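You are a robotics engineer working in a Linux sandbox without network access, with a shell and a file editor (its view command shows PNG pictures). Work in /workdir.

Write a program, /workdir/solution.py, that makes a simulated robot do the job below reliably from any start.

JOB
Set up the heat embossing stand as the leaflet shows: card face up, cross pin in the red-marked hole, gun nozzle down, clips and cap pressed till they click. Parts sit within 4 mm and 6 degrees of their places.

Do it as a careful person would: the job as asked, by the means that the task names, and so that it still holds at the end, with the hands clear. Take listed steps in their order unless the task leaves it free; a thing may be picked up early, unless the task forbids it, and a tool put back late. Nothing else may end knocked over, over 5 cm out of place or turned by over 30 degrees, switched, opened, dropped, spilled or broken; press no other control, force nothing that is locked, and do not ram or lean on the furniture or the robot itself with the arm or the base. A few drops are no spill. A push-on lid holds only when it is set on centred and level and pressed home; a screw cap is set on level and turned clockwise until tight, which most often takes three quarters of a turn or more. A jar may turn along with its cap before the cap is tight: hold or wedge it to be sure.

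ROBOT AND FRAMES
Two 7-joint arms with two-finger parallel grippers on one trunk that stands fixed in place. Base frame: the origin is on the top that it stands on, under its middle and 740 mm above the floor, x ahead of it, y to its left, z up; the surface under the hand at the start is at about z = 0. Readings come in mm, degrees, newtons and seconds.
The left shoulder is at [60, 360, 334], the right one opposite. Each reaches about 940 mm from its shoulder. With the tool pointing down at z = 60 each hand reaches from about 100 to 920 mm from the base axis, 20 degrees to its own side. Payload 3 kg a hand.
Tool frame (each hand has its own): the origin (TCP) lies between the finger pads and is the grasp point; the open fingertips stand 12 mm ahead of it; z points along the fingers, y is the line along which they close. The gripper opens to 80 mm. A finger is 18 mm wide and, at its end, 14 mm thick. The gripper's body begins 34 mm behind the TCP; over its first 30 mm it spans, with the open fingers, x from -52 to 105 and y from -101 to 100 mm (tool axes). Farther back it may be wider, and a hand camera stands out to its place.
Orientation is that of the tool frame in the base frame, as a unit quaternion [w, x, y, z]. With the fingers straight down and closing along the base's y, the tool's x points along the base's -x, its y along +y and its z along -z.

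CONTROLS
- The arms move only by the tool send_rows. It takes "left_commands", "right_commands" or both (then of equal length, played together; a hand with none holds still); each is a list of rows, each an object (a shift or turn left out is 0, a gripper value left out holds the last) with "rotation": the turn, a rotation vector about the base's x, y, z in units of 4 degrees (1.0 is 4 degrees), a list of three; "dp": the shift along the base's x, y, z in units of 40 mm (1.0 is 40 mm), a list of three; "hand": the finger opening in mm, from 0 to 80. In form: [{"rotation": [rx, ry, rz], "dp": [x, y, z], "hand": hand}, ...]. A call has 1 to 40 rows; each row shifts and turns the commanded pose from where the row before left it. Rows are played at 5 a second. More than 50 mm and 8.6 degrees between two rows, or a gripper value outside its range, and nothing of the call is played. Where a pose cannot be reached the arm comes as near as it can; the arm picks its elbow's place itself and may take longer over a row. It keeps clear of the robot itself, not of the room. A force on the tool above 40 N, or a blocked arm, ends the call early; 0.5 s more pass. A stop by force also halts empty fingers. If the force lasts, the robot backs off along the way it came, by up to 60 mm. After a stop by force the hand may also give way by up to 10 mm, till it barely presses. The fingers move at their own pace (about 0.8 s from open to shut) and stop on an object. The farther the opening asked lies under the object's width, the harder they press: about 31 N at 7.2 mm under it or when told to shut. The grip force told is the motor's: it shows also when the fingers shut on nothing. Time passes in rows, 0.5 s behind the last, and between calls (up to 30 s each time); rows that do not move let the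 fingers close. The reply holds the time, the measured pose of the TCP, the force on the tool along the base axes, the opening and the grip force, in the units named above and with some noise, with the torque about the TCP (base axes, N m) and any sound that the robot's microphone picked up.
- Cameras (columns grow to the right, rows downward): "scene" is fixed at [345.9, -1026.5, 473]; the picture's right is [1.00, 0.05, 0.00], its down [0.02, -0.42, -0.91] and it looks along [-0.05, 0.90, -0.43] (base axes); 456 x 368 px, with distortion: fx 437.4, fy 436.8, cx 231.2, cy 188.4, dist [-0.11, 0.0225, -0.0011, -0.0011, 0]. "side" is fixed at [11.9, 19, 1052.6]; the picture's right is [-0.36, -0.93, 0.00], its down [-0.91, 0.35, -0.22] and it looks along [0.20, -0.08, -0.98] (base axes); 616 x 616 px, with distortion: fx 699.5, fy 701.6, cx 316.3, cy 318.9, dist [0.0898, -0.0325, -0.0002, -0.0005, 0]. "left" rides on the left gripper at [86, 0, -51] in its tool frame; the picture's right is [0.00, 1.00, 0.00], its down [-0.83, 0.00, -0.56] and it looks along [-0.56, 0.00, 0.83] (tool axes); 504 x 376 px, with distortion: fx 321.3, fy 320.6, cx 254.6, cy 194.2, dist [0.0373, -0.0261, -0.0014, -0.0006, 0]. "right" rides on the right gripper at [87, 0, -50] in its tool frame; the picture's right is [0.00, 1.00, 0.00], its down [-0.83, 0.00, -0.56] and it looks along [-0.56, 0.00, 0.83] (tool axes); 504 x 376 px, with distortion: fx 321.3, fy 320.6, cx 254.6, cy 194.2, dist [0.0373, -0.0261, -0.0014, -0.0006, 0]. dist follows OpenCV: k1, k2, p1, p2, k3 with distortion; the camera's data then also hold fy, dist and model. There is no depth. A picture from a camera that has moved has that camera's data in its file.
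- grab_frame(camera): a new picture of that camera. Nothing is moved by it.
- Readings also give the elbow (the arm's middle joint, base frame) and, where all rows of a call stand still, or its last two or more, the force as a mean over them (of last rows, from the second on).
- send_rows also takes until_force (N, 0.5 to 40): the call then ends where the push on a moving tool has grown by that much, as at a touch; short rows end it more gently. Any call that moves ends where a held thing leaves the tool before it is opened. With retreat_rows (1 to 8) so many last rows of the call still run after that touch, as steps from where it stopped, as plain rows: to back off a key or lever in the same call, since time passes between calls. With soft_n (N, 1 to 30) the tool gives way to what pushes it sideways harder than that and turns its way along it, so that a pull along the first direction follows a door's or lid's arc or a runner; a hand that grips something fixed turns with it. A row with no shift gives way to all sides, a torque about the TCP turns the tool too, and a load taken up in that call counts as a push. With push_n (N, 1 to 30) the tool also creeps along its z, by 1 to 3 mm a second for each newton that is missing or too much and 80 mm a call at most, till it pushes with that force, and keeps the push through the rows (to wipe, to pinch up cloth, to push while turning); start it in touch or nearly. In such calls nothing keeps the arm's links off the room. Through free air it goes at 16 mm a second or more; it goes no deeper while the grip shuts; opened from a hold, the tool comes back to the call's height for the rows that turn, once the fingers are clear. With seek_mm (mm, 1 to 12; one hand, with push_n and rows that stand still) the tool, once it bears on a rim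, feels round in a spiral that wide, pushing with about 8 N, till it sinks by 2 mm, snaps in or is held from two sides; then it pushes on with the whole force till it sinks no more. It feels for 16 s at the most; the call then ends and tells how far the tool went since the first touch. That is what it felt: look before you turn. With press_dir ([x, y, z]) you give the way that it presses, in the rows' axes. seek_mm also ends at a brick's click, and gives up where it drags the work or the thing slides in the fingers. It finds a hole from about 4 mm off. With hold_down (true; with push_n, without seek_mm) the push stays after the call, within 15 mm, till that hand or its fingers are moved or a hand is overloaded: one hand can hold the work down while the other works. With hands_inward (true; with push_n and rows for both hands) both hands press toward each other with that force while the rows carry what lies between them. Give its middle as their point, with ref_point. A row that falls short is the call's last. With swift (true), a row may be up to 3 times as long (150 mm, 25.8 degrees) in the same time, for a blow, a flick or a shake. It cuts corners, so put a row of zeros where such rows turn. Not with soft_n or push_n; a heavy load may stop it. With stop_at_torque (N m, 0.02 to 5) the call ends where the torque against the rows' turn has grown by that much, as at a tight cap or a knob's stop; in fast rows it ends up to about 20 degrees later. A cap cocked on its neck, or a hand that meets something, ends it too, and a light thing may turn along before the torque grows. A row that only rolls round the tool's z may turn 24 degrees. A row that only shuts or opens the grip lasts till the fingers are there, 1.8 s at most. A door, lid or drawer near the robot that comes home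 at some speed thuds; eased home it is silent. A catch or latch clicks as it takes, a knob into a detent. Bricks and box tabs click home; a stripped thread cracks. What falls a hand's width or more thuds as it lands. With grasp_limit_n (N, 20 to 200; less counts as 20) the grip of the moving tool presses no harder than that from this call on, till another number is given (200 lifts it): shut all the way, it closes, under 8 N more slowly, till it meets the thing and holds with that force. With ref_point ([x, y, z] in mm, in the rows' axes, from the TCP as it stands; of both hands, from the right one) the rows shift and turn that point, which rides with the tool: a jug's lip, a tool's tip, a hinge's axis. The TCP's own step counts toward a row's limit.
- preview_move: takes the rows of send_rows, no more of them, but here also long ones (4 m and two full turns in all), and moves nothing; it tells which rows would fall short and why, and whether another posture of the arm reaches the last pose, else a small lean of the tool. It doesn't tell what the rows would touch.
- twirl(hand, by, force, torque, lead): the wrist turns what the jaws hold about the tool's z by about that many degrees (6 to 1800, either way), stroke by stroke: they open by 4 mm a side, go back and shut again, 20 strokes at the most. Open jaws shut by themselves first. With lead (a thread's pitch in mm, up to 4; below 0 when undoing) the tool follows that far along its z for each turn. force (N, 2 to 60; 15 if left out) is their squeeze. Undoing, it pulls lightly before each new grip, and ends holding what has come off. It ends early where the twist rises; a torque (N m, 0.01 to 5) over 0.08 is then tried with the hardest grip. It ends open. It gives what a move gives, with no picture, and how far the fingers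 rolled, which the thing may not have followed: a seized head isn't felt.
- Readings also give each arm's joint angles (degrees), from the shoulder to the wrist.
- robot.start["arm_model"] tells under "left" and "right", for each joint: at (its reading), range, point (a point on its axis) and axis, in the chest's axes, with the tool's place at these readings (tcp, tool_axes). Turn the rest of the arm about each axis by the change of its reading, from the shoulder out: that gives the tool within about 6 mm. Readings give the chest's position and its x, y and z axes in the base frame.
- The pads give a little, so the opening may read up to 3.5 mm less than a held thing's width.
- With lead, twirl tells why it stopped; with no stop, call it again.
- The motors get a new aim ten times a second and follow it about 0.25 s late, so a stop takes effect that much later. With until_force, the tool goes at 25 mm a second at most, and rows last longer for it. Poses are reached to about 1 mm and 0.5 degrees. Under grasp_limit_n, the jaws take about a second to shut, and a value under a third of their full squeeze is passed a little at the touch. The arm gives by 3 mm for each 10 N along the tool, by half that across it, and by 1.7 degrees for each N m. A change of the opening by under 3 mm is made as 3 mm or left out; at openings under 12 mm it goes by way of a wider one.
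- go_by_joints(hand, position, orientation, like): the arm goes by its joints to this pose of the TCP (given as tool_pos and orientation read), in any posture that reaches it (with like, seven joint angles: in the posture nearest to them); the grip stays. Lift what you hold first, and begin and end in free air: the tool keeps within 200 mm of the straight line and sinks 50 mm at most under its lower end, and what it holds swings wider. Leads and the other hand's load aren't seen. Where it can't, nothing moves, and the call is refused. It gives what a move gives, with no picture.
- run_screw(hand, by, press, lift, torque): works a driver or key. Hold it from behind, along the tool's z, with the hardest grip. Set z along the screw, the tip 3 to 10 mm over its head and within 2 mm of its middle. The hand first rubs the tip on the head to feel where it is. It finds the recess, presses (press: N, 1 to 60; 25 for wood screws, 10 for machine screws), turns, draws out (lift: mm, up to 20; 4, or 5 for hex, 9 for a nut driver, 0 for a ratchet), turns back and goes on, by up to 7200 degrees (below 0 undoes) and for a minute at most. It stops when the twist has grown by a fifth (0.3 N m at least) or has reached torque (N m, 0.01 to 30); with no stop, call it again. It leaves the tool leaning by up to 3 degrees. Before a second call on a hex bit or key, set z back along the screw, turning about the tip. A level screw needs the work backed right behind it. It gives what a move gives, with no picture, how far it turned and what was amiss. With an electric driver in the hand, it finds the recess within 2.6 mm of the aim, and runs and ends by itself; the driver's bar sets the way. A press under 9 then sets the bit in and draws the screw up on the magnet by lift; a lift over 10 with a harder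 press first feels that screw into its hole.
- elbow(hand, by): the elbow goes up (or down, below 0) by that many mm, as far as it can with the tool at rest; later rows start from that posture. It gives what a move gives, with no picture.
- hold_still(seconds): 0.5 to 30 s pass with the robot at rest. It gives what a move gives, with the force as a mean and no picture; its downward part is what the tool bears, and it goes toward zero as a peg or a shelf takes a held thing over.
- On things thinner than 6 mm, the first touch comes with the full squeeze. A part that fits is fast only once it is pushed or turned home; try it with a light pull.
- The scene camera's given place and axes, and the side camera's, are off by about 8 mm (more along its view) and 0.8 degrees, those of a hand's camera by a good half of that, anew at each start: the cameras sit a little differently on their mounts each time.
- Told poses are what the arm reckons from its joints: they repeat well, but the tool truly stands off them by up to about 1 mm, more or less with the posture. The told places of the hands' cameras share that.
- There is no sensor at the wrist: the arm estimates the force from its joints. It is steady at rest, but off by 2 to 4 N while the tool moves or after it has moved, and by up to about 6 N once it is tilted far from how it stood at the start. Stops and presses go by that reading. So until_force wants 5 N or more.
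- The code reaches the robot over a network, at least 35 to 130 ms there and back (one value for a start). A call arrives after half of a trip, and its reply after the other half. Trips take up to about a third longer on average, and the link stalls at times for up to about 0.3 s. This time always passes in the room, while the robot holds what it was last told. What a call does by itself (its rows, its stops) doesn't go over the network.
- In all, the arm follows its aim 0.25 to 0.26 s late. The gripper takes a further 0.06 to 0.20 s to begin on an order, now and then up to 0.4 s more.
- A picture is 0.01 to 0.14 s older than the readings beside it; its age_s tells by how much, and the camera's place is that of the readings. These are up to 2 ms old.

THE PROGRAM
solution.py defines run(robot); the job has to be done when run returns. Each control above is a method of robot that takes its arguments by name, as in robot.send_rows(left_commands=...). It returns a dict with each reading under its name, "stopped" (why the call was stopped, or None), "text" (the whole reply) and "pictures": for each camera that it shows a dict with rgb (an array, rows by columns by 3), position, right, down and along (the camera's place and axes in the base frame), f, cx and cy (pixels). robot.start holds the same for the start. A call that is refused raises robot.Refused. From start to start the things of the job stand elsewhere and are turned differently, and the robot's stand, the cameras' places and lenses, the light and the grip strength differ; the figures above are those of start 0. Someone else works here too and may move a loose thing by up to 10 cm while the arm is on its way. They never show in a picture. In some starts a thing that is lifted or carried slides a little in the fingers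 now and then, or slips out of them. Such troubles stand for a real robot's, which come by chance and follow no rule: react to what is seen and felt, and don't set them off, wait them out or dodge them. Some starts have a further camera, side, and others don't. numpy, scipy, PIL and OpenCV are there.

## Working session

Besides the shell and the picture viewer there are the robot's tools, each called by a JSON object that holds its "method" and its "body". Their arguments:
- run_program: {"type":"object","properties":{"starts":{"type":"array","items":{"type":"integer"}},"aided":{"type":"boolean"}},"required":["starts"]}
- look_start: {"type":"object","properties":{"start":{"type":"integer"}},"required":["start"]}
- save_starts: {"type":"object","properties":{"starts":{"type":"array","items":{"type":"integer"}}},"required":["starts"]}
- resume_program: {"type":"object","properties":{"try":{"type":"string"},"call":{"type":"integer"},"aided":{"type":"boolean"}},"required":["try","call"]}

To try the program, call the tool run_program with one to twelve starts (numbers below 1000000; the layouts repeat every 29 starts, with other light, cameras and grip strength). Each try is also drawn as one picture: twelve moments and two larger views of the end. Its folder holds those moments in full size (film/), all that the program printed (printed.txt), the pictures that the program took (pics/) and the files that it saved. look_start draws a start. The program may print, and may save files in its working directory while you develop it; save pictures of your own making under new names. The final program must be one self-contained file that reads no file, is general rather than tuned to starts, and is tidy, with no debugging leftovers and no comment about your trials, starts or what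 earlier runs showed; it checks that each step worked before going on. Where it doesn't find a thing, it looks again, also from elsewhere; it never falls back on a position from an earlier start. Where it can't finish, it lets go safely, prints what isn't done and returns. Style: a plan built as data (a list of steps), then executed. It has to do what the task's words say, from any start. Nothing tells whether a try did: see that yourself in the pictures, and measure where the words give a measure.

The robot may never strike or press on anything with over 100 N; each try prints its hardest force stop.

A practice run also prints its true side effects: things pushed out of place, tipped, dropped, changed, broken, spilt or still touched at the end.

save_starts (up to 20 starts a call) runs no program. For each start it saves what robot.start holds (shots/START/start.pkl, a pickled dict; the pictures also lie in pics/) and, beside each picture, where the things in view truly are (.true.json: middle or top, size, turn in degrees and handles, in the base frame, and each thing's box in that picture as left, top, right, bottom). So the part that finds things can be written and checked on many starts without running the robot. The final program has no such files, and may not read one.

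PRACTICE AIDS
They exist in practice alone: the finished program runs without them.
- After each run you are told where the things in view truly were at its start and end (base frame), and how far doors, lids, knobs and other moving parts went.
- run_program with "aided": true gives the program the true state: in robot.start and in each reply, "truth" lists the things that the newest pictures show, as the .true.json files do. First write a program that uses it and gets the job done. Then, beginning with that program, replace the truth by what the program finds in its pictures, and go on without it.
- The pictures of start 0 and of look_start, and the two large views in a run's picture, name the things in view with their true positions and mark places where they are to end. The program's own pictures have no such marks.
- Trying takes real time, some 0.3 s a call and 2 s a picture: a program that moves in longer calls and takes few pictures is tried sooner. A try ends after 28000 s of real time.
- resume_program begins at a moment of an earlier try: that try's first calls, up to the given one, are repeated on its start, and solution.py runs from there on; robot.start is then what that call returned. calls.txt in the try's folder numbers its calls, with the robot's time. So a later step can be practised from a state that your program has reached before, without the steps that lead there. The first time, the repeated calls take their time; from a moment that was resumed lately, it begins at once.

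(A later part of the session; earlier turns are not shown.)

{"method": "run_program", "body": {"starts": [230,231,232,233,234,235,236,237,238,239,240,241]}}

```text
start 230: the program ran to its end; ended at 589 s after 439 calls; force stops 0; side effects: none; picture: runs/065_start230/film.png
truly, at the start (base frame, mm): gold powder pot middle [246.0, 12.0, 28.0], turned -157.0 degrees; copper powder pot middle [147.0, -153.0, 19.0], turned -54.0 degrees; silver powder pot middle [224.0, -153.0, 28.0], turned -4.0 degrees; white tile middle [321.0, 318.0, 13.0], turned 180.0 degrees; powdered card middle [330.0, 255.0, 20.0], turned -90.0 degrees; square column middle [440.0, 135.0, 88.0], turned -90.0 degrees; cross pin middle [356.0, -238.0, 18.0], turned 152.0 degrees; holder arm middle [321.0, 145.0, 25.0], turned -90.0 degrees; cordless heat gun middle [446.0, -310.0, 32.0], turned -180.0 degrees; red clip middle [176.0, 257.0, 18.0], turned 123.0 degrees; red clip middle [261.0, 234.0, 18.0], turned 34.0 degrees; column cap middle [112.0, 121.0, 8.0], turned 170.0 degrees; heat stand leaflet middle [615.0, -62.0, 133.0], turned -90.0 degrees; stand base middle [380.0, -50.0, 31.0], turned -90.0 degrees; purple project board middle [335.0, -50.0, 16.0], turned -90.0 degrees; napkin middle [380.0, 511.0, 27.0], its own corners [[279.0, 617.0, 45.0], [317.0, 480.0, 0.0], [472.0, 416.0, 8.0], [531.0, 497.0, 15.0]], 23% lying open
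truly, at the end (base frame, mm): gold powder pot middle [330.0, -136.0, 42.0], turned 162.0 degrees; copper powder pot middle [380.0, -137.0, 42.0], turned -54.0 degrees; silver powder pot middle [430.0, -136.0, 42.0], turned -13.0 degrees; white tile middle [352.0, -14.0, 27.0], turned 90.0 degrees; powdered card middle [351.0, -15.0, 33.0], turned -90.0 degrees; square column middle [426.0, -15.0, 102.0], turned -90.0 degrees; cross pin middle [426.0, -21.0, 110.0], turned 180.0 degrees; holder arm middle [382.0, -15.0, 126.0], turned -90.0 degrees; cordless heat gun middle [347.0, -15.0, 175.0], turned -62.0 degrees; red clip middle [352.0, -68.0, 44.0], turned 144.0 degrees; red clip middle [352.0, 38.0, 44.0], turned 13.0 degrees; column cap middle [423.0, -15.0, 181.0], turned 151.0 degrees
The stand is set up.

start 231: the program ran to its end; ended at 625 s after 461 calls; force stops 0; side effects: none; picture: runs/065_start231/film.png
truly, at the start (base frame, mm): gold powder pot middle [150.0, -56.0, 19.0], turned -150.0 degrees; copper powder pot middle [183.0, -139.0, 28.0], turned -114.0 degrees; silver powder pot middle [235.0, -8.0, 28.0], turned 180.0 degrees; white tile middle [443.0, 247.0, 13.0], turned -172.0 degrees; powdered card middle [330.0, 205.0, 20.0], turned -90.0 degrees; square column middle [440.0, 85.0, 88.0], turned -90.0 degrees; cross pin middle [355.0, -288.0, 18.0], turned 152.0 degrees; holder arm middle [333.0, 76.0, 25.0], turned -104.0 degrees; cordless heat gun middle [446.0, -360.0, 32.0], turned -180.0 degrees; red clip middle [171.0, 231.0, 18.0], turned 47.0 degrees; red clip middle [82.0, 147.0, 9.0], turned 149.0 degrees; column cap middle [199.0, -269.0, 17.0], turned 180.0 degrees; heat stand leaflet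 middle [624.0, -103.0, 133.0], turned -89.0 degrees; stand base middle [380.0, -100.0, 31.0], turned -90.0 degrees; purple project board middle [335.0, -100.0, 16.0], turned -90.0 degrees; napkin middle [381.0, 461.0, 27.0], its own corners [[279.0, 567.0, 45.0], [317.0, 430.0, 0.0], [472.0, 365.0, 8.0], [531.0, 446.0, 15.0]], 23% lying open
truly, at the end (base frame, mm): gold powder pot middle [331.0, -186.0, 42.0], turned -170.0 degrees; copper powder pot middle [380.0, -186.0, 42.0], turned -134.0 degrees; silver powder pot middle [430.0, -187.0, 42.0], turned 140.0 degrees; white tile middle [353.0, -65.0, 27.0], turned 90.0 degrees; powdered card middle [353.0, -65.0, 33.0], turned -90.0 degrees; square column middle [426.0, -65.0, 102.0], turned -90.0 degrees; cross pin middle [426.0, -69.0, 110.0], turned 179.0 degrees; holder arm middle [382.0, -65.0, 126.0], turned -90.0 degrees; cordless heat gun middle [347.0, -65.0, 175.0], turned -82.0 degrees; red clip middle [352.0, -118.0, 44.0], turned 86.0 degrees; red clip middle [352.0, -12.0, 44.0], turned 128.0 degrees; column cap middle [423.0, -65.0, 181.0], turned -139.0 degrees
Trying again, as the gold pot has left the fingers.
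The stand is set up.

start 232: the program ran to its end; ended at 631 s after 454 calls; force stops 0; side effects: none; picture: runs/065_start232/film.png
truly, at the start (base frame, mm): gold powder pot middle [228.0, -95.0, 28.0], turned -109.0 degrees; copper powder pot middle [193.0, -287.0, 28.0], turned -112.0 degrees; silver powder pot middle [134.0, -129.0, 17.0], turned -92.0 degrees; white tile middle [473.0, 73.0, 13.0], turned 103.0 degrees; powdered card middle [330.0, 105.0, 20.0], turned -90.0 degrees; square column middle [440.0, -15.0, 88.0], turned -90.0 degrees; cross pin middle [356.0, -388.0, 18.0], turned 152.0 degrees; holder arm middle [322.0, -5.0, 25.0], turned -90.0 degrees; cordless heat gun middle [446.0, -460.0, 32.0], turned -180.0 degrees; red clip middle [203.0, 128.0, 18.0], turned 111.0 degrees; red clip middle [183.0, 196.0, 16.0], turned 162.0 degrees; column cap middle [203.0, -10.0, 17.0], turned 178.0 degrees; heat stand leaflet middle [623.0, -226.0, 133.0], turned -89.0 degrees; stand base middle [380.0, -200.0, 31.0], turned -90.0 degrees; teal ribbon reel middle [670.0, -700.0, 10.0], turned 90.0 degrees; purple project board middle [335.0, -200.0, 16.0], turned -90.0 degrees
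truly, at the end (base frame, mm): gold powder pot middle [331.0, -286.0, 42.0], turned -109.0 degrees; copper powder pot middle [381.0, -286.0, 42.0], turned -102.0 degrees; silver powder pot middle [431.0, -286.0, 42.0], turned -124.0 degrees; white tile middle [352.0, -165.0, 27.0], turned 90.0 degrees; powdered card middle [352.0, -165.0, 33.0], turned -90.0 degrees; square column middle [426.0, -165.0, 102.0], turned -90.0 degrees; cross pin middle [426.0, -170.0, 110.0], turned -180.0 degrees; holder arm middle [382.0, -165.0, 126.0], turned -90.0 degrees; cordless heat gun middle [346.0, -166.0, 175.0], turned -91.0 degrees; red clip middle [352.0, -218.0, 44.0], turned -38.0 degrees; red clip middle [352.0, -112.0, 44.0], turned -143.0 degrees; column cap middle [424.0, -165.0, 181.0], turned 149.0 degrees; heat stand leaflet middle [623.0, -226.0, 133.0], turned -89.0 degrees
The stand is set up.

start 233: the program ran to its end; ended at 618 s after 472 calls; force stops 0; side effects: none; picture: runs/065_start233/film.png
truly, at the start (base frame, mm): gold powder pot middle [225.0, -139.0, 28.0], turned -62.0 degrees; copper powder pot middle [235.0, -192.0, 28.0], turned -88.0 degrees; silver powder pot middle [164.0, -110.0, 19.0], turned 80.0 degrees; white tile middle [549.0, 155.0, 13.0], turned 175.0 degrees; powdered card middle [380.0, 205.0, 20.0], turned -90.0 degrees; square column middle [490.0, 85.0, 88.0], turned -90.0 degrees; cross pin middle [406.0, -288.0, 18.0], turned 152.0 degrees; holder arm middle [372.0, 95.0, 25.0], turned -90.0 degrees; cordless heat gun middle [496.0, -360.0, 32.0], turned -180.0 degrees; red clip middle [184.0, 184.0, 9.0], turned 178.0 degrees; red clip middle [306.0, 264.0, 18.0], turned 46.0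 degrees; column cap middle [251.0, 53.0, 17.0], turned 21.0 degrees; heat stand leaflet middle [676.0, -145.0, 133.0], turned -89.0 degrees; stand base middle [430.0, -100.0, 31.0], turned -90.0 degrees; purple project board middle [385.0, -100.0, 16.0], turned -90.0 degrees; napkin middle [431.0, 461.0, 27.0], its own corners [[329.0, 567.0, 45.0], [367.0, 430.0, 0.0], [522.0, 366.0, 8.0], [581.0, 447.0, 15.0]], 23% lying open
truly, at the end (base frame, mm): gold powder pot middle [380.0, -186.0, 42.0], turned -40.0 degrees; copper powder pot middle [431.0, -186.0, 42.0], turned -98.0 degrees; silver powder pot middle [481.0, -186.0, 42.0], turned -156.0 degrees; white tile middle [402.0, -65.0, 27.0], turned 90.0 degrees; powdered card middle [403.0, -64.0, 33.0], turned -90.0 degrees; square column middle [476.0, -65.0, 102.0], turned -90.0 degrees; cross pin middle [476.0, -69.0, 110.0], turned -176.0 degrees; holder arm middle [432.0, -65.0, 126.0], turned -90.0 degrees; cordless heat gun middle [397.0, -64.0, 175.0], turned -86.0 degrees; red clip middle [402.0, -12.0, 44.0], turned 148.0 degrees; red clip middle [402.0, -118.0, 44.0], turned 17.0 degrees; column cap middle [474.0, -64.0, 181.0], turned -9.0 degrees
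Trying again, as the silver pot has left the fingers.
The stand is set up.

start 234: the program ran to its end; ended at 590 s after 436 calls; force stops 0; side effects: none; picture: runs/065_start234/film.png
truly, at the start (base frame, mm): gold powder pot middle [302.0, -46.0, 28.0], turned -70.0 degrees; copper powder pot middle [181.0, -44.0, 19.0], turned -38.0 degrees; silver powder pot middle [235.0, -126.0, 28.0], turned 143.0 degrees; white tile middle [513.0, 240.0, 13.0], turned 54.0 degrees; powdered card middle [380.0, 205.0, 20.0], turned -90.0 degrees; square column middle [490.0, 85.0, 88.0], turned -90.0 degrees; cross pin middle [405.0, -288.0, 18.0], turned 152.0 degrees; holder arm middle [372.0, 95.0, 25.0], turned -90.0 degrees; cordless heat gun middle [496.0, -360.0, 32.0], turned -180.0 degrees; red clip middle [208.0, 236.0, 14.0], turned 13.0 degrees; red clip middle [293.0, 189.0, 18.0], turned -14.0 degrees; column cap middle [211.0, 15.0, 13.0], turned 1.0 degrees; heat stand leaflet middle [685.0, -142.0, 133.0], turned -90.0 degrees; napkin middle [431.0, 461.0, 27.0], its own corners [[329.0, 567.0, 45.0], [367.0, 430.0, 0.0], [522.0, 365.0, 8.0], [581.0, 446.0, 15.0]], 23% lying open; stand base middle [430.0, -100.0, 31.0], turned -90.0 degrees
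truly, at the end (base frame, mm): gold powder pot middle [381.0, -186.0, 42.0], turned -70.0 degrees; copper powder pot middle [431.0, -186.0, 42.0], turned -87.0 degrees; silver powder pot middle [480.0, -187.0, 42.0], turned 133.0 degrees; white tile middle [403.0, -65.0, 27.0], turned 90.0 degrees; powdered card middle [402.0, -65.0, 33.0], turned -90.0 degrees; square column middle [476.0, -65.0, 102.0], turned -90.0 degrees; cross pin middle [476.0, -69.0, 110.0], turned -1.0 degrees; holder arm middle [432.0, -65.0, 126.0], turned -90.0 degrees; cordless heat gun middle [397.0, -65.0, 175.0], turned -72.0 degrees; red clip middle [402.0, -12.0, 44.0], turned -17.0 degrees; red clip middle [402.0, -118.0, 44.0], turned -53.0 degrees; column cap middle [474.0, -65.0, 181.0], turned -121.0 degrees
The stand is set up.

start 235: the program ran to its end; ended at 600 s after 426 calls; force stops 0; side effects: none; picture: runs/065_start235/film.png
truly, at the start (base frame, mm): gold powder pot middle [234.0, -180.0, 28.0], turned 124.0 degrees; copper powder pot middle [305.0, -176.0, 28.0], turned 116.0 degrees; silver powder pot middle [242.0, -76.0, 28.0], turned 89.0 degrees; white tile middle [453.0, 302.0, 11.0], turned -90.0 degrees; powdered card middle [380.0, 205.0, 20.0], turned -90.0 degrees; square column middle [490.0, 85.0, 88.0], turned -90.0 degrees; cross pin middle [406.0, -288.0, 18.0], turned 152.0 degrees; holder arm middle [372.0, 95.0, 25.0], turned -90.0 degrees; cordless heat gun middle [496.0, -360.0, 32.0], turned -180.0 degrees; red clip middle [244.0, 237.0, 18.0], turned 16.0 degrees; red clip middle [178.0, 119.0, 9.0], turned 7.0 degrees; column cap middle [221.0, 12.0, 17.0], turned -70.0 degrees; heat stand leaflet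 middle [682.0, -119.0, 133.0], turned -91.0 degrees; stand base middle [430.0, -100.0, 31.0], turned -90.0 degrees; purple project board middle [385.0, -100.0, 16.0], turned -90.0 degrees; napkin middle [431.0, 461.0, 27.0], its own corners [[329.0, 567.0, 45.0], [367.0, 430.0, 0.0], [522.0, 366.0, 8.0], [581.0, 447.0, 15.0]], 23% lying open
truly, at the end (base frame, mm): gold powder pot middle [381.0, -186.0, 42.0], turned 144.0 degrees; copper powder pot middle [431.0, -186.0, 42.0], turned 95.0 degrees; silver powder pot middle [480.0, -186.0, 42.0], turned 69.0 degrees; white tile middle [402.0, -64.0, 27.0], turned -90.0 degrees; powdered card middle [403.0, -65.0, 33.0], turned -90.0 degrees; square column middle [476.0, -65.0, 102.0], turned -90.0 degrees; cross pin middle [476.0, -71.0, 110.0], turned -179.0 degrees; holder arm middle [432.0, -65.0, 126.0], turned -90.0 degrees; cordless heat gun middle [397.0, -64.0, 175.0], turned -72.0 degrees; red clip middle [402.0, -118.0, 44.0], turned -25.0 degrees; red clip middle [402.0, -12.0, 44.0], turned -24.0 degrees; column cap middle [474.0, -65.0, 181.0], turned -70.0 degrees
The stand is set up.

start 236: the program ran to its end; ended at 684 s after 466 calls; force stops 0; side effects: none; picture: runs/065_start236/film.png
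truly, at the start (base frame, mm): gold powder pot middle [175.0, -68.0, 17.0], turned -108.0 degrees; copper powder pot middle [202.0, 36.0, 19.0], turned -154.0 degrees; silver powder pot middle [272.0, -97.0, 28.0], turned 105.0 degrees; white tile middle [472.0, 333.0, 13.0], turned -97.0 degrees; powdered card middle [380.0, 255.0, 20.0], turned -90.0 degrees; square column middle [490.0, 135.0, 88.0], turned -90.0 degrees; cross pin middle [405.0, -238.0, 18.0], turned 152.0 degrees; holder arm middle [372.0, 145.0, 25.0], turned -90.0 degrees; cordless heat gun middle [496.0, -310.0, 32.0], turned -180.0 degrees; red clip middle [239.0, 286.0, 18.0], turned 10.0 degrees; red clip middle [292.0, 385.0, 9.0], turned -134.0 degrees; column cap middle [238.0, 153.0, 17.0], turned -109.0 degrees; heat stand leaflet middle [674.0, -55.0, 133.0], turned -90.0 degrees; napkin middle [431.0, 511.0, 27.0], its own corners [[329.0, 617.0, 45.0], [367.0, 480.0, 0.0], [522.0, 415.0, 8.0], [581.0, 496.0, 15.0]], 23% lying open; stand base middle [430.0, -50.0, 31.0], turned -90.0 degrees
truly, at the end (base frame, mm): gold powder pot middle [379.0, -136.0, 42.0], turned 138.0 degrees; copper powder pot middle [431.0, -135.0, 42.0], turned 166.0 degrees; silver powder pot middle [480.0, -136.0, 42.0], turned 85.0 degrees; white tile middle [403.0, -15.0, 27.0], turned -90.0 degrees; powdered card middle [403.0, -15.0, 33.0], turned -90.0 degrees; square column middle [476.0, -15.0, 102.0], turned -90.0 degrees; cross pin middle [476.0, -20.0, 110.0], turned -1.0 degrees; holder arm middle [432.0, -15.0, 126.0], turned -90.0 degrees; cordless heat gun middle [397.0, -15.0, 175.0], turned -52.0 degrees; red clip middle [402.0, 38.0, 44.0], turned -21.0 degrees; red clip middle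 [402.0, -68.0, 44.0], turned -104.0 degrees; column cap middle [474.0, -15.0, 181.0], turned -150.0 degrees
The stand is set up.

start 237: the program ran to its end; ended at 680 s after 461 calls; force stops 0; side effects: none; picture: runs/065_start237/film.png
truly, at the start (base frame, mm): gold powder pot middle [132.0, -139.0, 17.0], turned 108.0 degrees; copper powder pot middle [145.0, 4.0, 19.0], turned -100.0 degrees; silver powder pot middle [211.0, 30.0, 28.0], turned 63.0 degrees; white tile middle [494.0, 300.0, 13.0], turned 67.0 degrees; powdered card middle [330.0, 255.0, 20.0], turned -90.0 degrees; square column middle [440.0, 135.0, 88.0], turned -90.0 degrees; cross pin middle [356.0, -238.0, 18.0], turned 152.0 degrees; holder arm middle [321.0, 145.0, 25.0], turned -90.0 degrees; cordless heat gun middle [446.0, -310.0, 32.0], turned -180.0 degrees; red clip middle [164.0, 255.0, 16.0], turned -25.0 degrees; red clip middle [239.0, 346.0, 16.0], turned -139.0 degrees; column cap middle [89.0, 135.0, 8.0], turned 145.0 degrees; heat stand leaflet middle [621.0, -129.0, 133.0], turned -92.0 degrees; stand base middle [380.0, -50.0, 31.0], turned -90.0 degrees; purple project board middle [335.0, -50.0, 16.0], turned -90.0 degrees; napkin middle [380.0, 511.0, 27.0], its own corners [[279.0, 617.0, 45.0], [317.0, 480.0, 0.0], [472.0, 416.0, 8.0], [531.0, 497.0, 15.0]], 23% lying open
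truly, at the end (base frame, mm): gold powder pot middle [331.0, -136.0, 42.0], turned -1.0 degrees; copper powder pot middle [380.0, -135.0, 42.0], turned -100.0 degrees; silver powder pot middle [430.0, -135.0, 42.0], turned 4.0 degrees; white tile middle [353.0, -14.0, 27.0], turned 90.0 degrees; powdered card middle [352.0, -15.0, 33.0], turned -90.0 degrees; square column middle [426.0, -15.0, 102.0], turned -90.0 degrees; cross pin middle [426.0, -18.0, 110.0], turned 180.0 degrees; holder arm middle [382.0, -14.0, 126.0], turned -90.0 degrees; cordless heat gun middle [347.0, -14.0, 175.0], turned 49.0 degrees; red clip middle [352.0, 38.0, 44.0], turned -150.0 degrees; red clip middle [352.0, -68.0, 44.0], turned -103.0 degrees; column cap middle [423.0, -14.0, 181.0], turned 125.0 degrees
The stand is set up.

start 238: the program ran to its end; ended at 671 s after 470 calls; force stops 0; side effects: none; picture: runs/065_start238/film.png
truly, at the start (base frame, mm): gold powder pot middle [183.0, -25.0, 17.0], turned -88.0 degrees; copper powder pot middle [305.0, -9.0, 28.0], turned 4.0 degrees; silver powder pot middle [237.0, -109.0, 28.0], turned -34.0 degrees; white tile middle [545.0, 177.0, 13.0], turned 83.0 degrees; powdered card middle [380.0, 205.0, 20.0], turned -90.0 degrees; square column middle [490.0, 85.0, 88.0], turned -90.0 degrees; cross pin middle [405.0, -288.0, 18.0], turned 152.0 degrees; holder arm middle [372.0, 95.0, 25.0], turned -90.0 degrees; cordless heat gun middle [496.0, -360.0, 32.0], turned -180.0 degrees; red clip middle [175.0, 185.0, 9.0], turned 174.0 degrees; red clip middle [167.0, 269.0, 9.0], turned -29.0 degrees; column cap middle [136.0, 56.0, 8.0], turned 49.0 degrees; heat stand leaflet middle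 [676.0, -143.0, 133.0], turned -92.0 degrees; stand base middle [430.0, -100.0, 31.0], turned -90.0 degrees; purple project board middle [385.0, -100.0, 16.0], turned -90.0 degrees; napkin middle [431.0, 461.0, 27.0], its own corners [[329.0, 567.0, 45.0], [367.0, 430.0, 0.0], [522.0, 365.0, 8.0], [581.0, 446.0, 15.0]], 23% lying open
truly, at the end (base frame, mm): gold powder pot middle [381.0, -186.0, 42.0], turned -113.0 degrees; copper powder pot middle [431.0, -186.0, 42.0], turned -26.0 degrees; silver powder pot middle [480.0, -187.0, 42.0], turned -54.0 degrees; white tile middle [402.0, -65.0, 27.0], turned 90.0 degrees; powdered card middle [403.0, -65.0, 33.0], turned -90.0 degrees; square column middle [476.0, -65.0, 102.0], turned -90.0 degrees; cross pin middle [476.0, -69.0, 110.0], turned -179.0 degrees; holder arm middle [432.0, -65.0, 126.0], turned -90.0 degrees; cordless heat gun middle [397.0, -65.0, 175.0], turned -80.0 degrees; red clip middle [402.0, -12.0, 44.0], turned 144.0 degrees; red clip middle [402.0, -118.0, 44.0], turned -62.0 degrees; column cap middle [474.0, -65.0, 181.0], turned 59.0 degrees
The stand is set up.

start 239: the program ran to its end; ended at 730 s after 492 calls; force stops 1, the hardest at 40 N; side effects: none; picture: runs/065_start239/film.png
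truly, at the start (base frame, mm): gold powder pot middle [280.0, -94.0, 28.0], turned -147.0 degrees; copper powder pot middle [197.0, -83.0, 19.0], turned -136.0 degrees; silver powder pot middle [245.0, -240.0, 28.0], turned 90.0 degrees; white tile middle [504.0, 207.0, 13.0], turned -20.0 degrees; powdered card middle [380.0, 155.0, 20.0], turned -90.0 degrees; square column middle [490.0, 35.0, 88.0], turned -90.0 degrees; cross pin middle [405.0, -338.0, 18.0], turned 152.0 degrees; holder arm middle [372.0, 45.0, 25.0], turned -90.0 degrees; cordless heat gun middle [496.0, -410.0, 32.0], turned -180.0 degrees; red clip middle [163.0, 141.0, 9.0], turned -28.0 degrees; red clip middle [237.0, 217.0, 18.0], turned 135.0 degrees; column cap middle [209.0, 31.0, 13.0], turned 145.0 degrees; heat stand leaflet middle [674.0, -102.0, 133.0], turned -87.0 degrees; stand base middle [430.0, -150.0, 31.0], turned -90.0 degrees; napkin middle [431.0, 411.0, 27.0], its own corners [[329.0, 517.0, 45.0], [367.0, 380.0, 0.0], [522.0, 315.0, 8.0], [581.0, 396.0, 15.0]], 23% lying open; patterned paper pad middle [665.0, 490.0, 5.0], turned -83.0 degrees
truly, at the end (base frame, mm): gold powder pot middle [381.0, -236.0, 42.0], turned -147.0 degrees; copper powder pot middle [431.0, -236.0, 42.0], turned -146.0 degrees; silver powder pot middle [481.0, -236.0, 42.0], turned 171.0 degrees; white tile middle [404.0, -115.0, 27.0], turned 90.0 degrees; powdered card middle [403.0, -115.0, 33.0], turned -90.0 degrees; square column middle [477.0, -114.0, 102.0], turned -90.0 degrees; cross pin middle [477.0, -118.0, 110.0], turned 0.0 degrees; holder arm middle [433.0, -114.0, 126.0], turned -90.0 degrees; cordless heat gun middle [398.0, -114.0, 175.0], turned -82.0 degrees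; red clip middle [403.0, -61.0, 44.0], turned -59.0 degrees; red clip middle [403.0, -167.0, 44.0], turned 125.0 degrees; column cap middle [474.0, -114.0, 181.0], turned 39.0 degrees
Trying again, as the tile has left the fingers.
Drawing the tile out to where it can be gripped.
The stand is set up.

start 240: the program ran to its end; ended at 735 s after 525 calls; force stops 0; side effects: none; picture: runs/065_start240/film.png
truly, at the start (base frame, mm): gold powder pot middle [174.0, -155.0, 17.0], turned -102.0 degrees; copper powder pot middle [179.0, -57.0, 17.0], turned 78.0 degrees; silver powder pot middle [274.0, -38.0, 28.0], turned 26.0 degrees; white tile middle [542.0, 230.0, 13.0], turned -55.0 degrees; powdered card middle [380.0, 205.0, 20.0], turned -90.0 degrees; square column middle [490.0, 85.0, 88.0], turned -90.0 degrees; cross pin middle [405.0, -288.0, 18.0], turned 152.0 degrees; holder arm middle [372.0, 95.0, 25.0], turned -90.0 degrees; cordless heat gun middle [496.0, -360.0, 32.0], turned -180.0 degrees; red clip middle [231.0, 207.0, 18.0], turned -170.0 degrees; red clip middle [268.0, 287.0, 18.0], turned 120.0 degrees; column cap middle [168.0, 75.0, 8.0], turned 125.0 degrees; heat stand leaflet middle [668.0, -86.0, 133.0], turned -89.0 degrees; stand base middle [430.0, -100.0, 31.0], turned -90.0 degrees; napkin middle [431.0, 461.0, 27.0], its own corners [[329.0, 567.0, 45.0], [367.0, 430.0, 0.0], [522.0, 365.0, 8.0], [581.0, 446.0, 15.0]], 23% lying open; purple project board middle [385.0, -100.0, 16.0], turned -90.0 degrees
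truly, at the end (base frame, mm): gold powder pot middle [380.0, -185.0, 42.0], turned 129.0 degrees; copper powder pot middle [430.0, -185.0, 42.0], turned -23.0 degrees; silver powder pot middle [480.0, -185.0, 42.0], turned -3.0 degrees; white tile middle [403.0, -65.0, 27.0], turned -90.0 degrees; powdered card middle [403.0, -65.0, 33.0], turned -90.0 degrees; square column middle [476.0, -65.0, 102.0], turned -90.0 degrees; cross pin middle [476.0, -69.0, 110.0], turned -177.0 degrees; holder arm middle [432.0, -65.0, 126.0], turned -90.0 degrees; cordless heat gun middle [397.0, -65.0, 175.0], turned -72.0 degrees; red clip middle [402.0, -12.0, 44.0], turned 160.0 degrees; red clip middle [402.0, -118.0, 44.0], turned 150.0 degrees; column cap middle [474.0, -65.0, 181.0], turned 126.0 degrees
Trying again, as the silver pot has left the fingers.
The stand is set up.

start 241: the program ran to its end; ended at 633 s after 430 calls; force stops 0; side effects: none; picture: runs/065_start241/film.png
truly, at the start (base frame, mm): gold powder pot middle [306.0, -118.0, 28.0], turned -153.0 degrees; copper powder pot middle [228.0, -202.0, 28.0], turned 12.0 degrees; silver powder pot middle [201.0, -265.0, 23.0], turned 148.0 degrees; white tile middle [537.0, 160.0, 13.0], turned 28.0 degrees; powdered card middle [380.0, 105.0, 20.0], turned -90.0 degrees; square column middle [490.0, -15.0, 88.0], turned -90.0 degrees; cross pin middle [405.0, -388.0, 18.0], turned 152.0 degrees; holder arm middle [395.0, -20.0, 25.0], turned 66.0 degrees; cordless heat gun middle [496.0, -460.0, 32.0], turned -180.0 degrees; red clip middle [227.0, 121.0, 18.0], turned -69.0 degrees; red clip middle [299.0, 196.0, 16.0], turned -140.0 degrees; column cap middle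 [242.0, -81.0, 17.0], turned -69.0 degrees; heat stand leaflet middle [676.0, -253.0, 133.0], turned -89.0 degrees; stand base middle [430.0, -200.0, 31.0], turned -90.0 degrees; napkin middle [431.0, 361.0, 27.0], its own corners [[329.0, 467.0, 45.0], [367.0, 330.0, 0.0], [522.0, 265.0, 8.0], [581.0, 346.0, 15.0]], 23% lying open; purple project board middle [385.0, -200.0, 16.0], turned -90.0 degrees
truly, at the end (base frame, mm): gold powder pot middle [381.0, -286.0, 42.0], turned -113.0 degrees; copper powder pot middle [430.0, -287.0, 42.0], turned 101.0 degrees; silver powder pot middle [480.0, -287.0, 42.0], turned -102.0 degrees; white tile middle [403.0, -166.0, 27.0], turned 90.0 degrees; powdered card middle [402.0, -165.0, 33.0], turned -90.0 degrees; square column middle [476.0, -165.0, 102.0], turned -90.0 degrees; cross pin middle [476.0, -169.0, 110.0], turned -2.0 degrees; holder arm middle [432.0, -165.0, 126.0], turned -90.0 degrees; cordless heat gun middle [397.0, -164.0, 175.0], turned -92.0 degrees; red clip middle [402.0, -218.0, 44.0], turned 171.0 degrees; red clip middle [402.0, -112.0, 44.0], turned -86.0 degrees; column cap middle [474.0, -164.0, 181.0], turned -60.0 degrees; heat stand leaflet middle [676.0, -253.0, 133.0], turned -89.0 degrees
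The stand is set up.
```

```bash
cd /workdir && grep -v "preview_move$\|send_rows$\|grab_frame$\|elbow$\|go_by_joints$" runs/065_start239/calls.txt | head -20; echo; cat runs/065_start239/printed.txt; ls runs/065_start239/pics | sort -n | grep png | sed -n 14,36p | tr '\n' ' '; sed -n 56,150p runs/065_start239/calls.txt | grep -v preview | awk '{printf "%s:%s:%s ", $1,$2,substr($4,1,1)}'; cmp solution.py final_064.py && echo same
```

```text
Trying again, as the tile has left the fingers.
Drawing the tile out to where it can be gripped.
The stand is set up.
051_right.png 058_left.png 063_left.png 070_left.png 088_left.png 095_right.png 102_left.png 107_left.png 114_right.png 126_right.png 133_left.png 140_right.png 146_right.png 159_right.png 172_right.png 179_right.png 191_right.png 197_right.png 203_right.png 214_right.png 227_right.png 233_right.png 244_right.png 58:91.8:s 59:92.8:s 60:93.0:g 63:97.2:s 64:99.6:s 65:100.8:s 66:102.7:s 68:105.8:s 69:107.2:s 70:108.9:s 72:111.4:s 73:112.5:s 74:112.6:g 76:116.2:s 78:119.8:s 79:120.8:s 80:121.0:g 82:124.6:s 84:128.1:s 85:129.2:s 86:129.3:g 88:139.3:s 89:140.3:s 90:140.4:g 92:144.1:s 94:147.8:s 95:148.9:s 96:149.0:g 98:155.7:s 99:157.9:s 100:161.9:s 101:167.3:s 102:168.9:s 104:171.2:s 105:172.2:s 106:172.3:g 108:175.9:s 110:178.7:s 111:179.8:s 112:179.9:g 114:182.7:s 116:188.5:s 117:189.6:s 118:189.7:g 122:196.5:s 123:197.6:s 124:197.7:g 127:201.6:s 128:203.8:s 129:205.1:s 130:205.9:s 131:207.7:s 133:212.4:s 134:213.4:s 135:213.6:g 136:216.0:s 137:217.2:s 138:218.2:s 139:219.6:s 140:224.4:s 141:226.2:s 142:231.0:s 143:232.1:s 144:233.5:s 145:235.1:s 146:236.1:s 147:236.2:g same
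```

View /workdir/runs/065_start239/film.png

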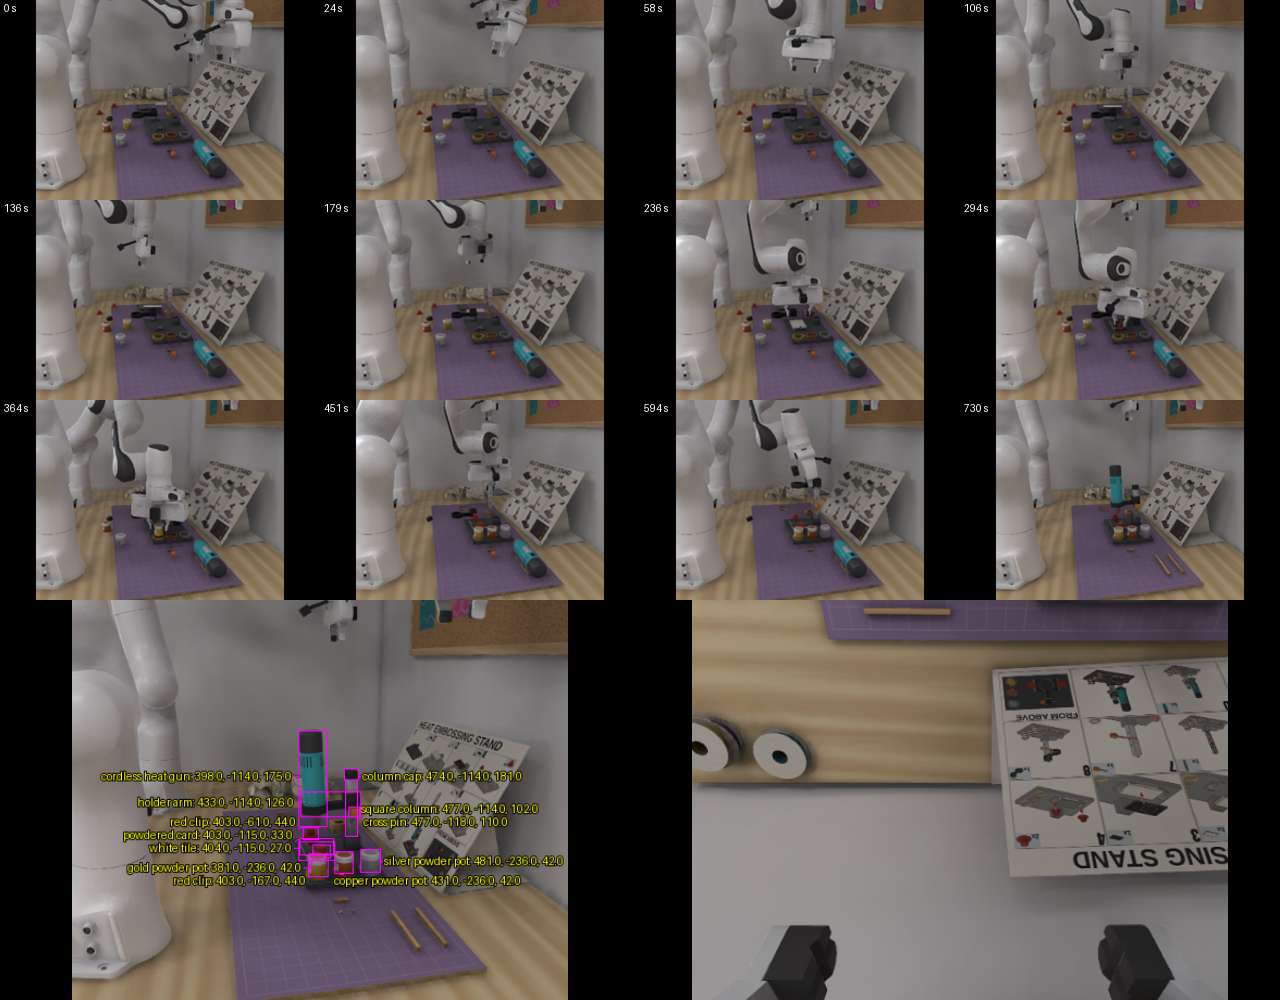

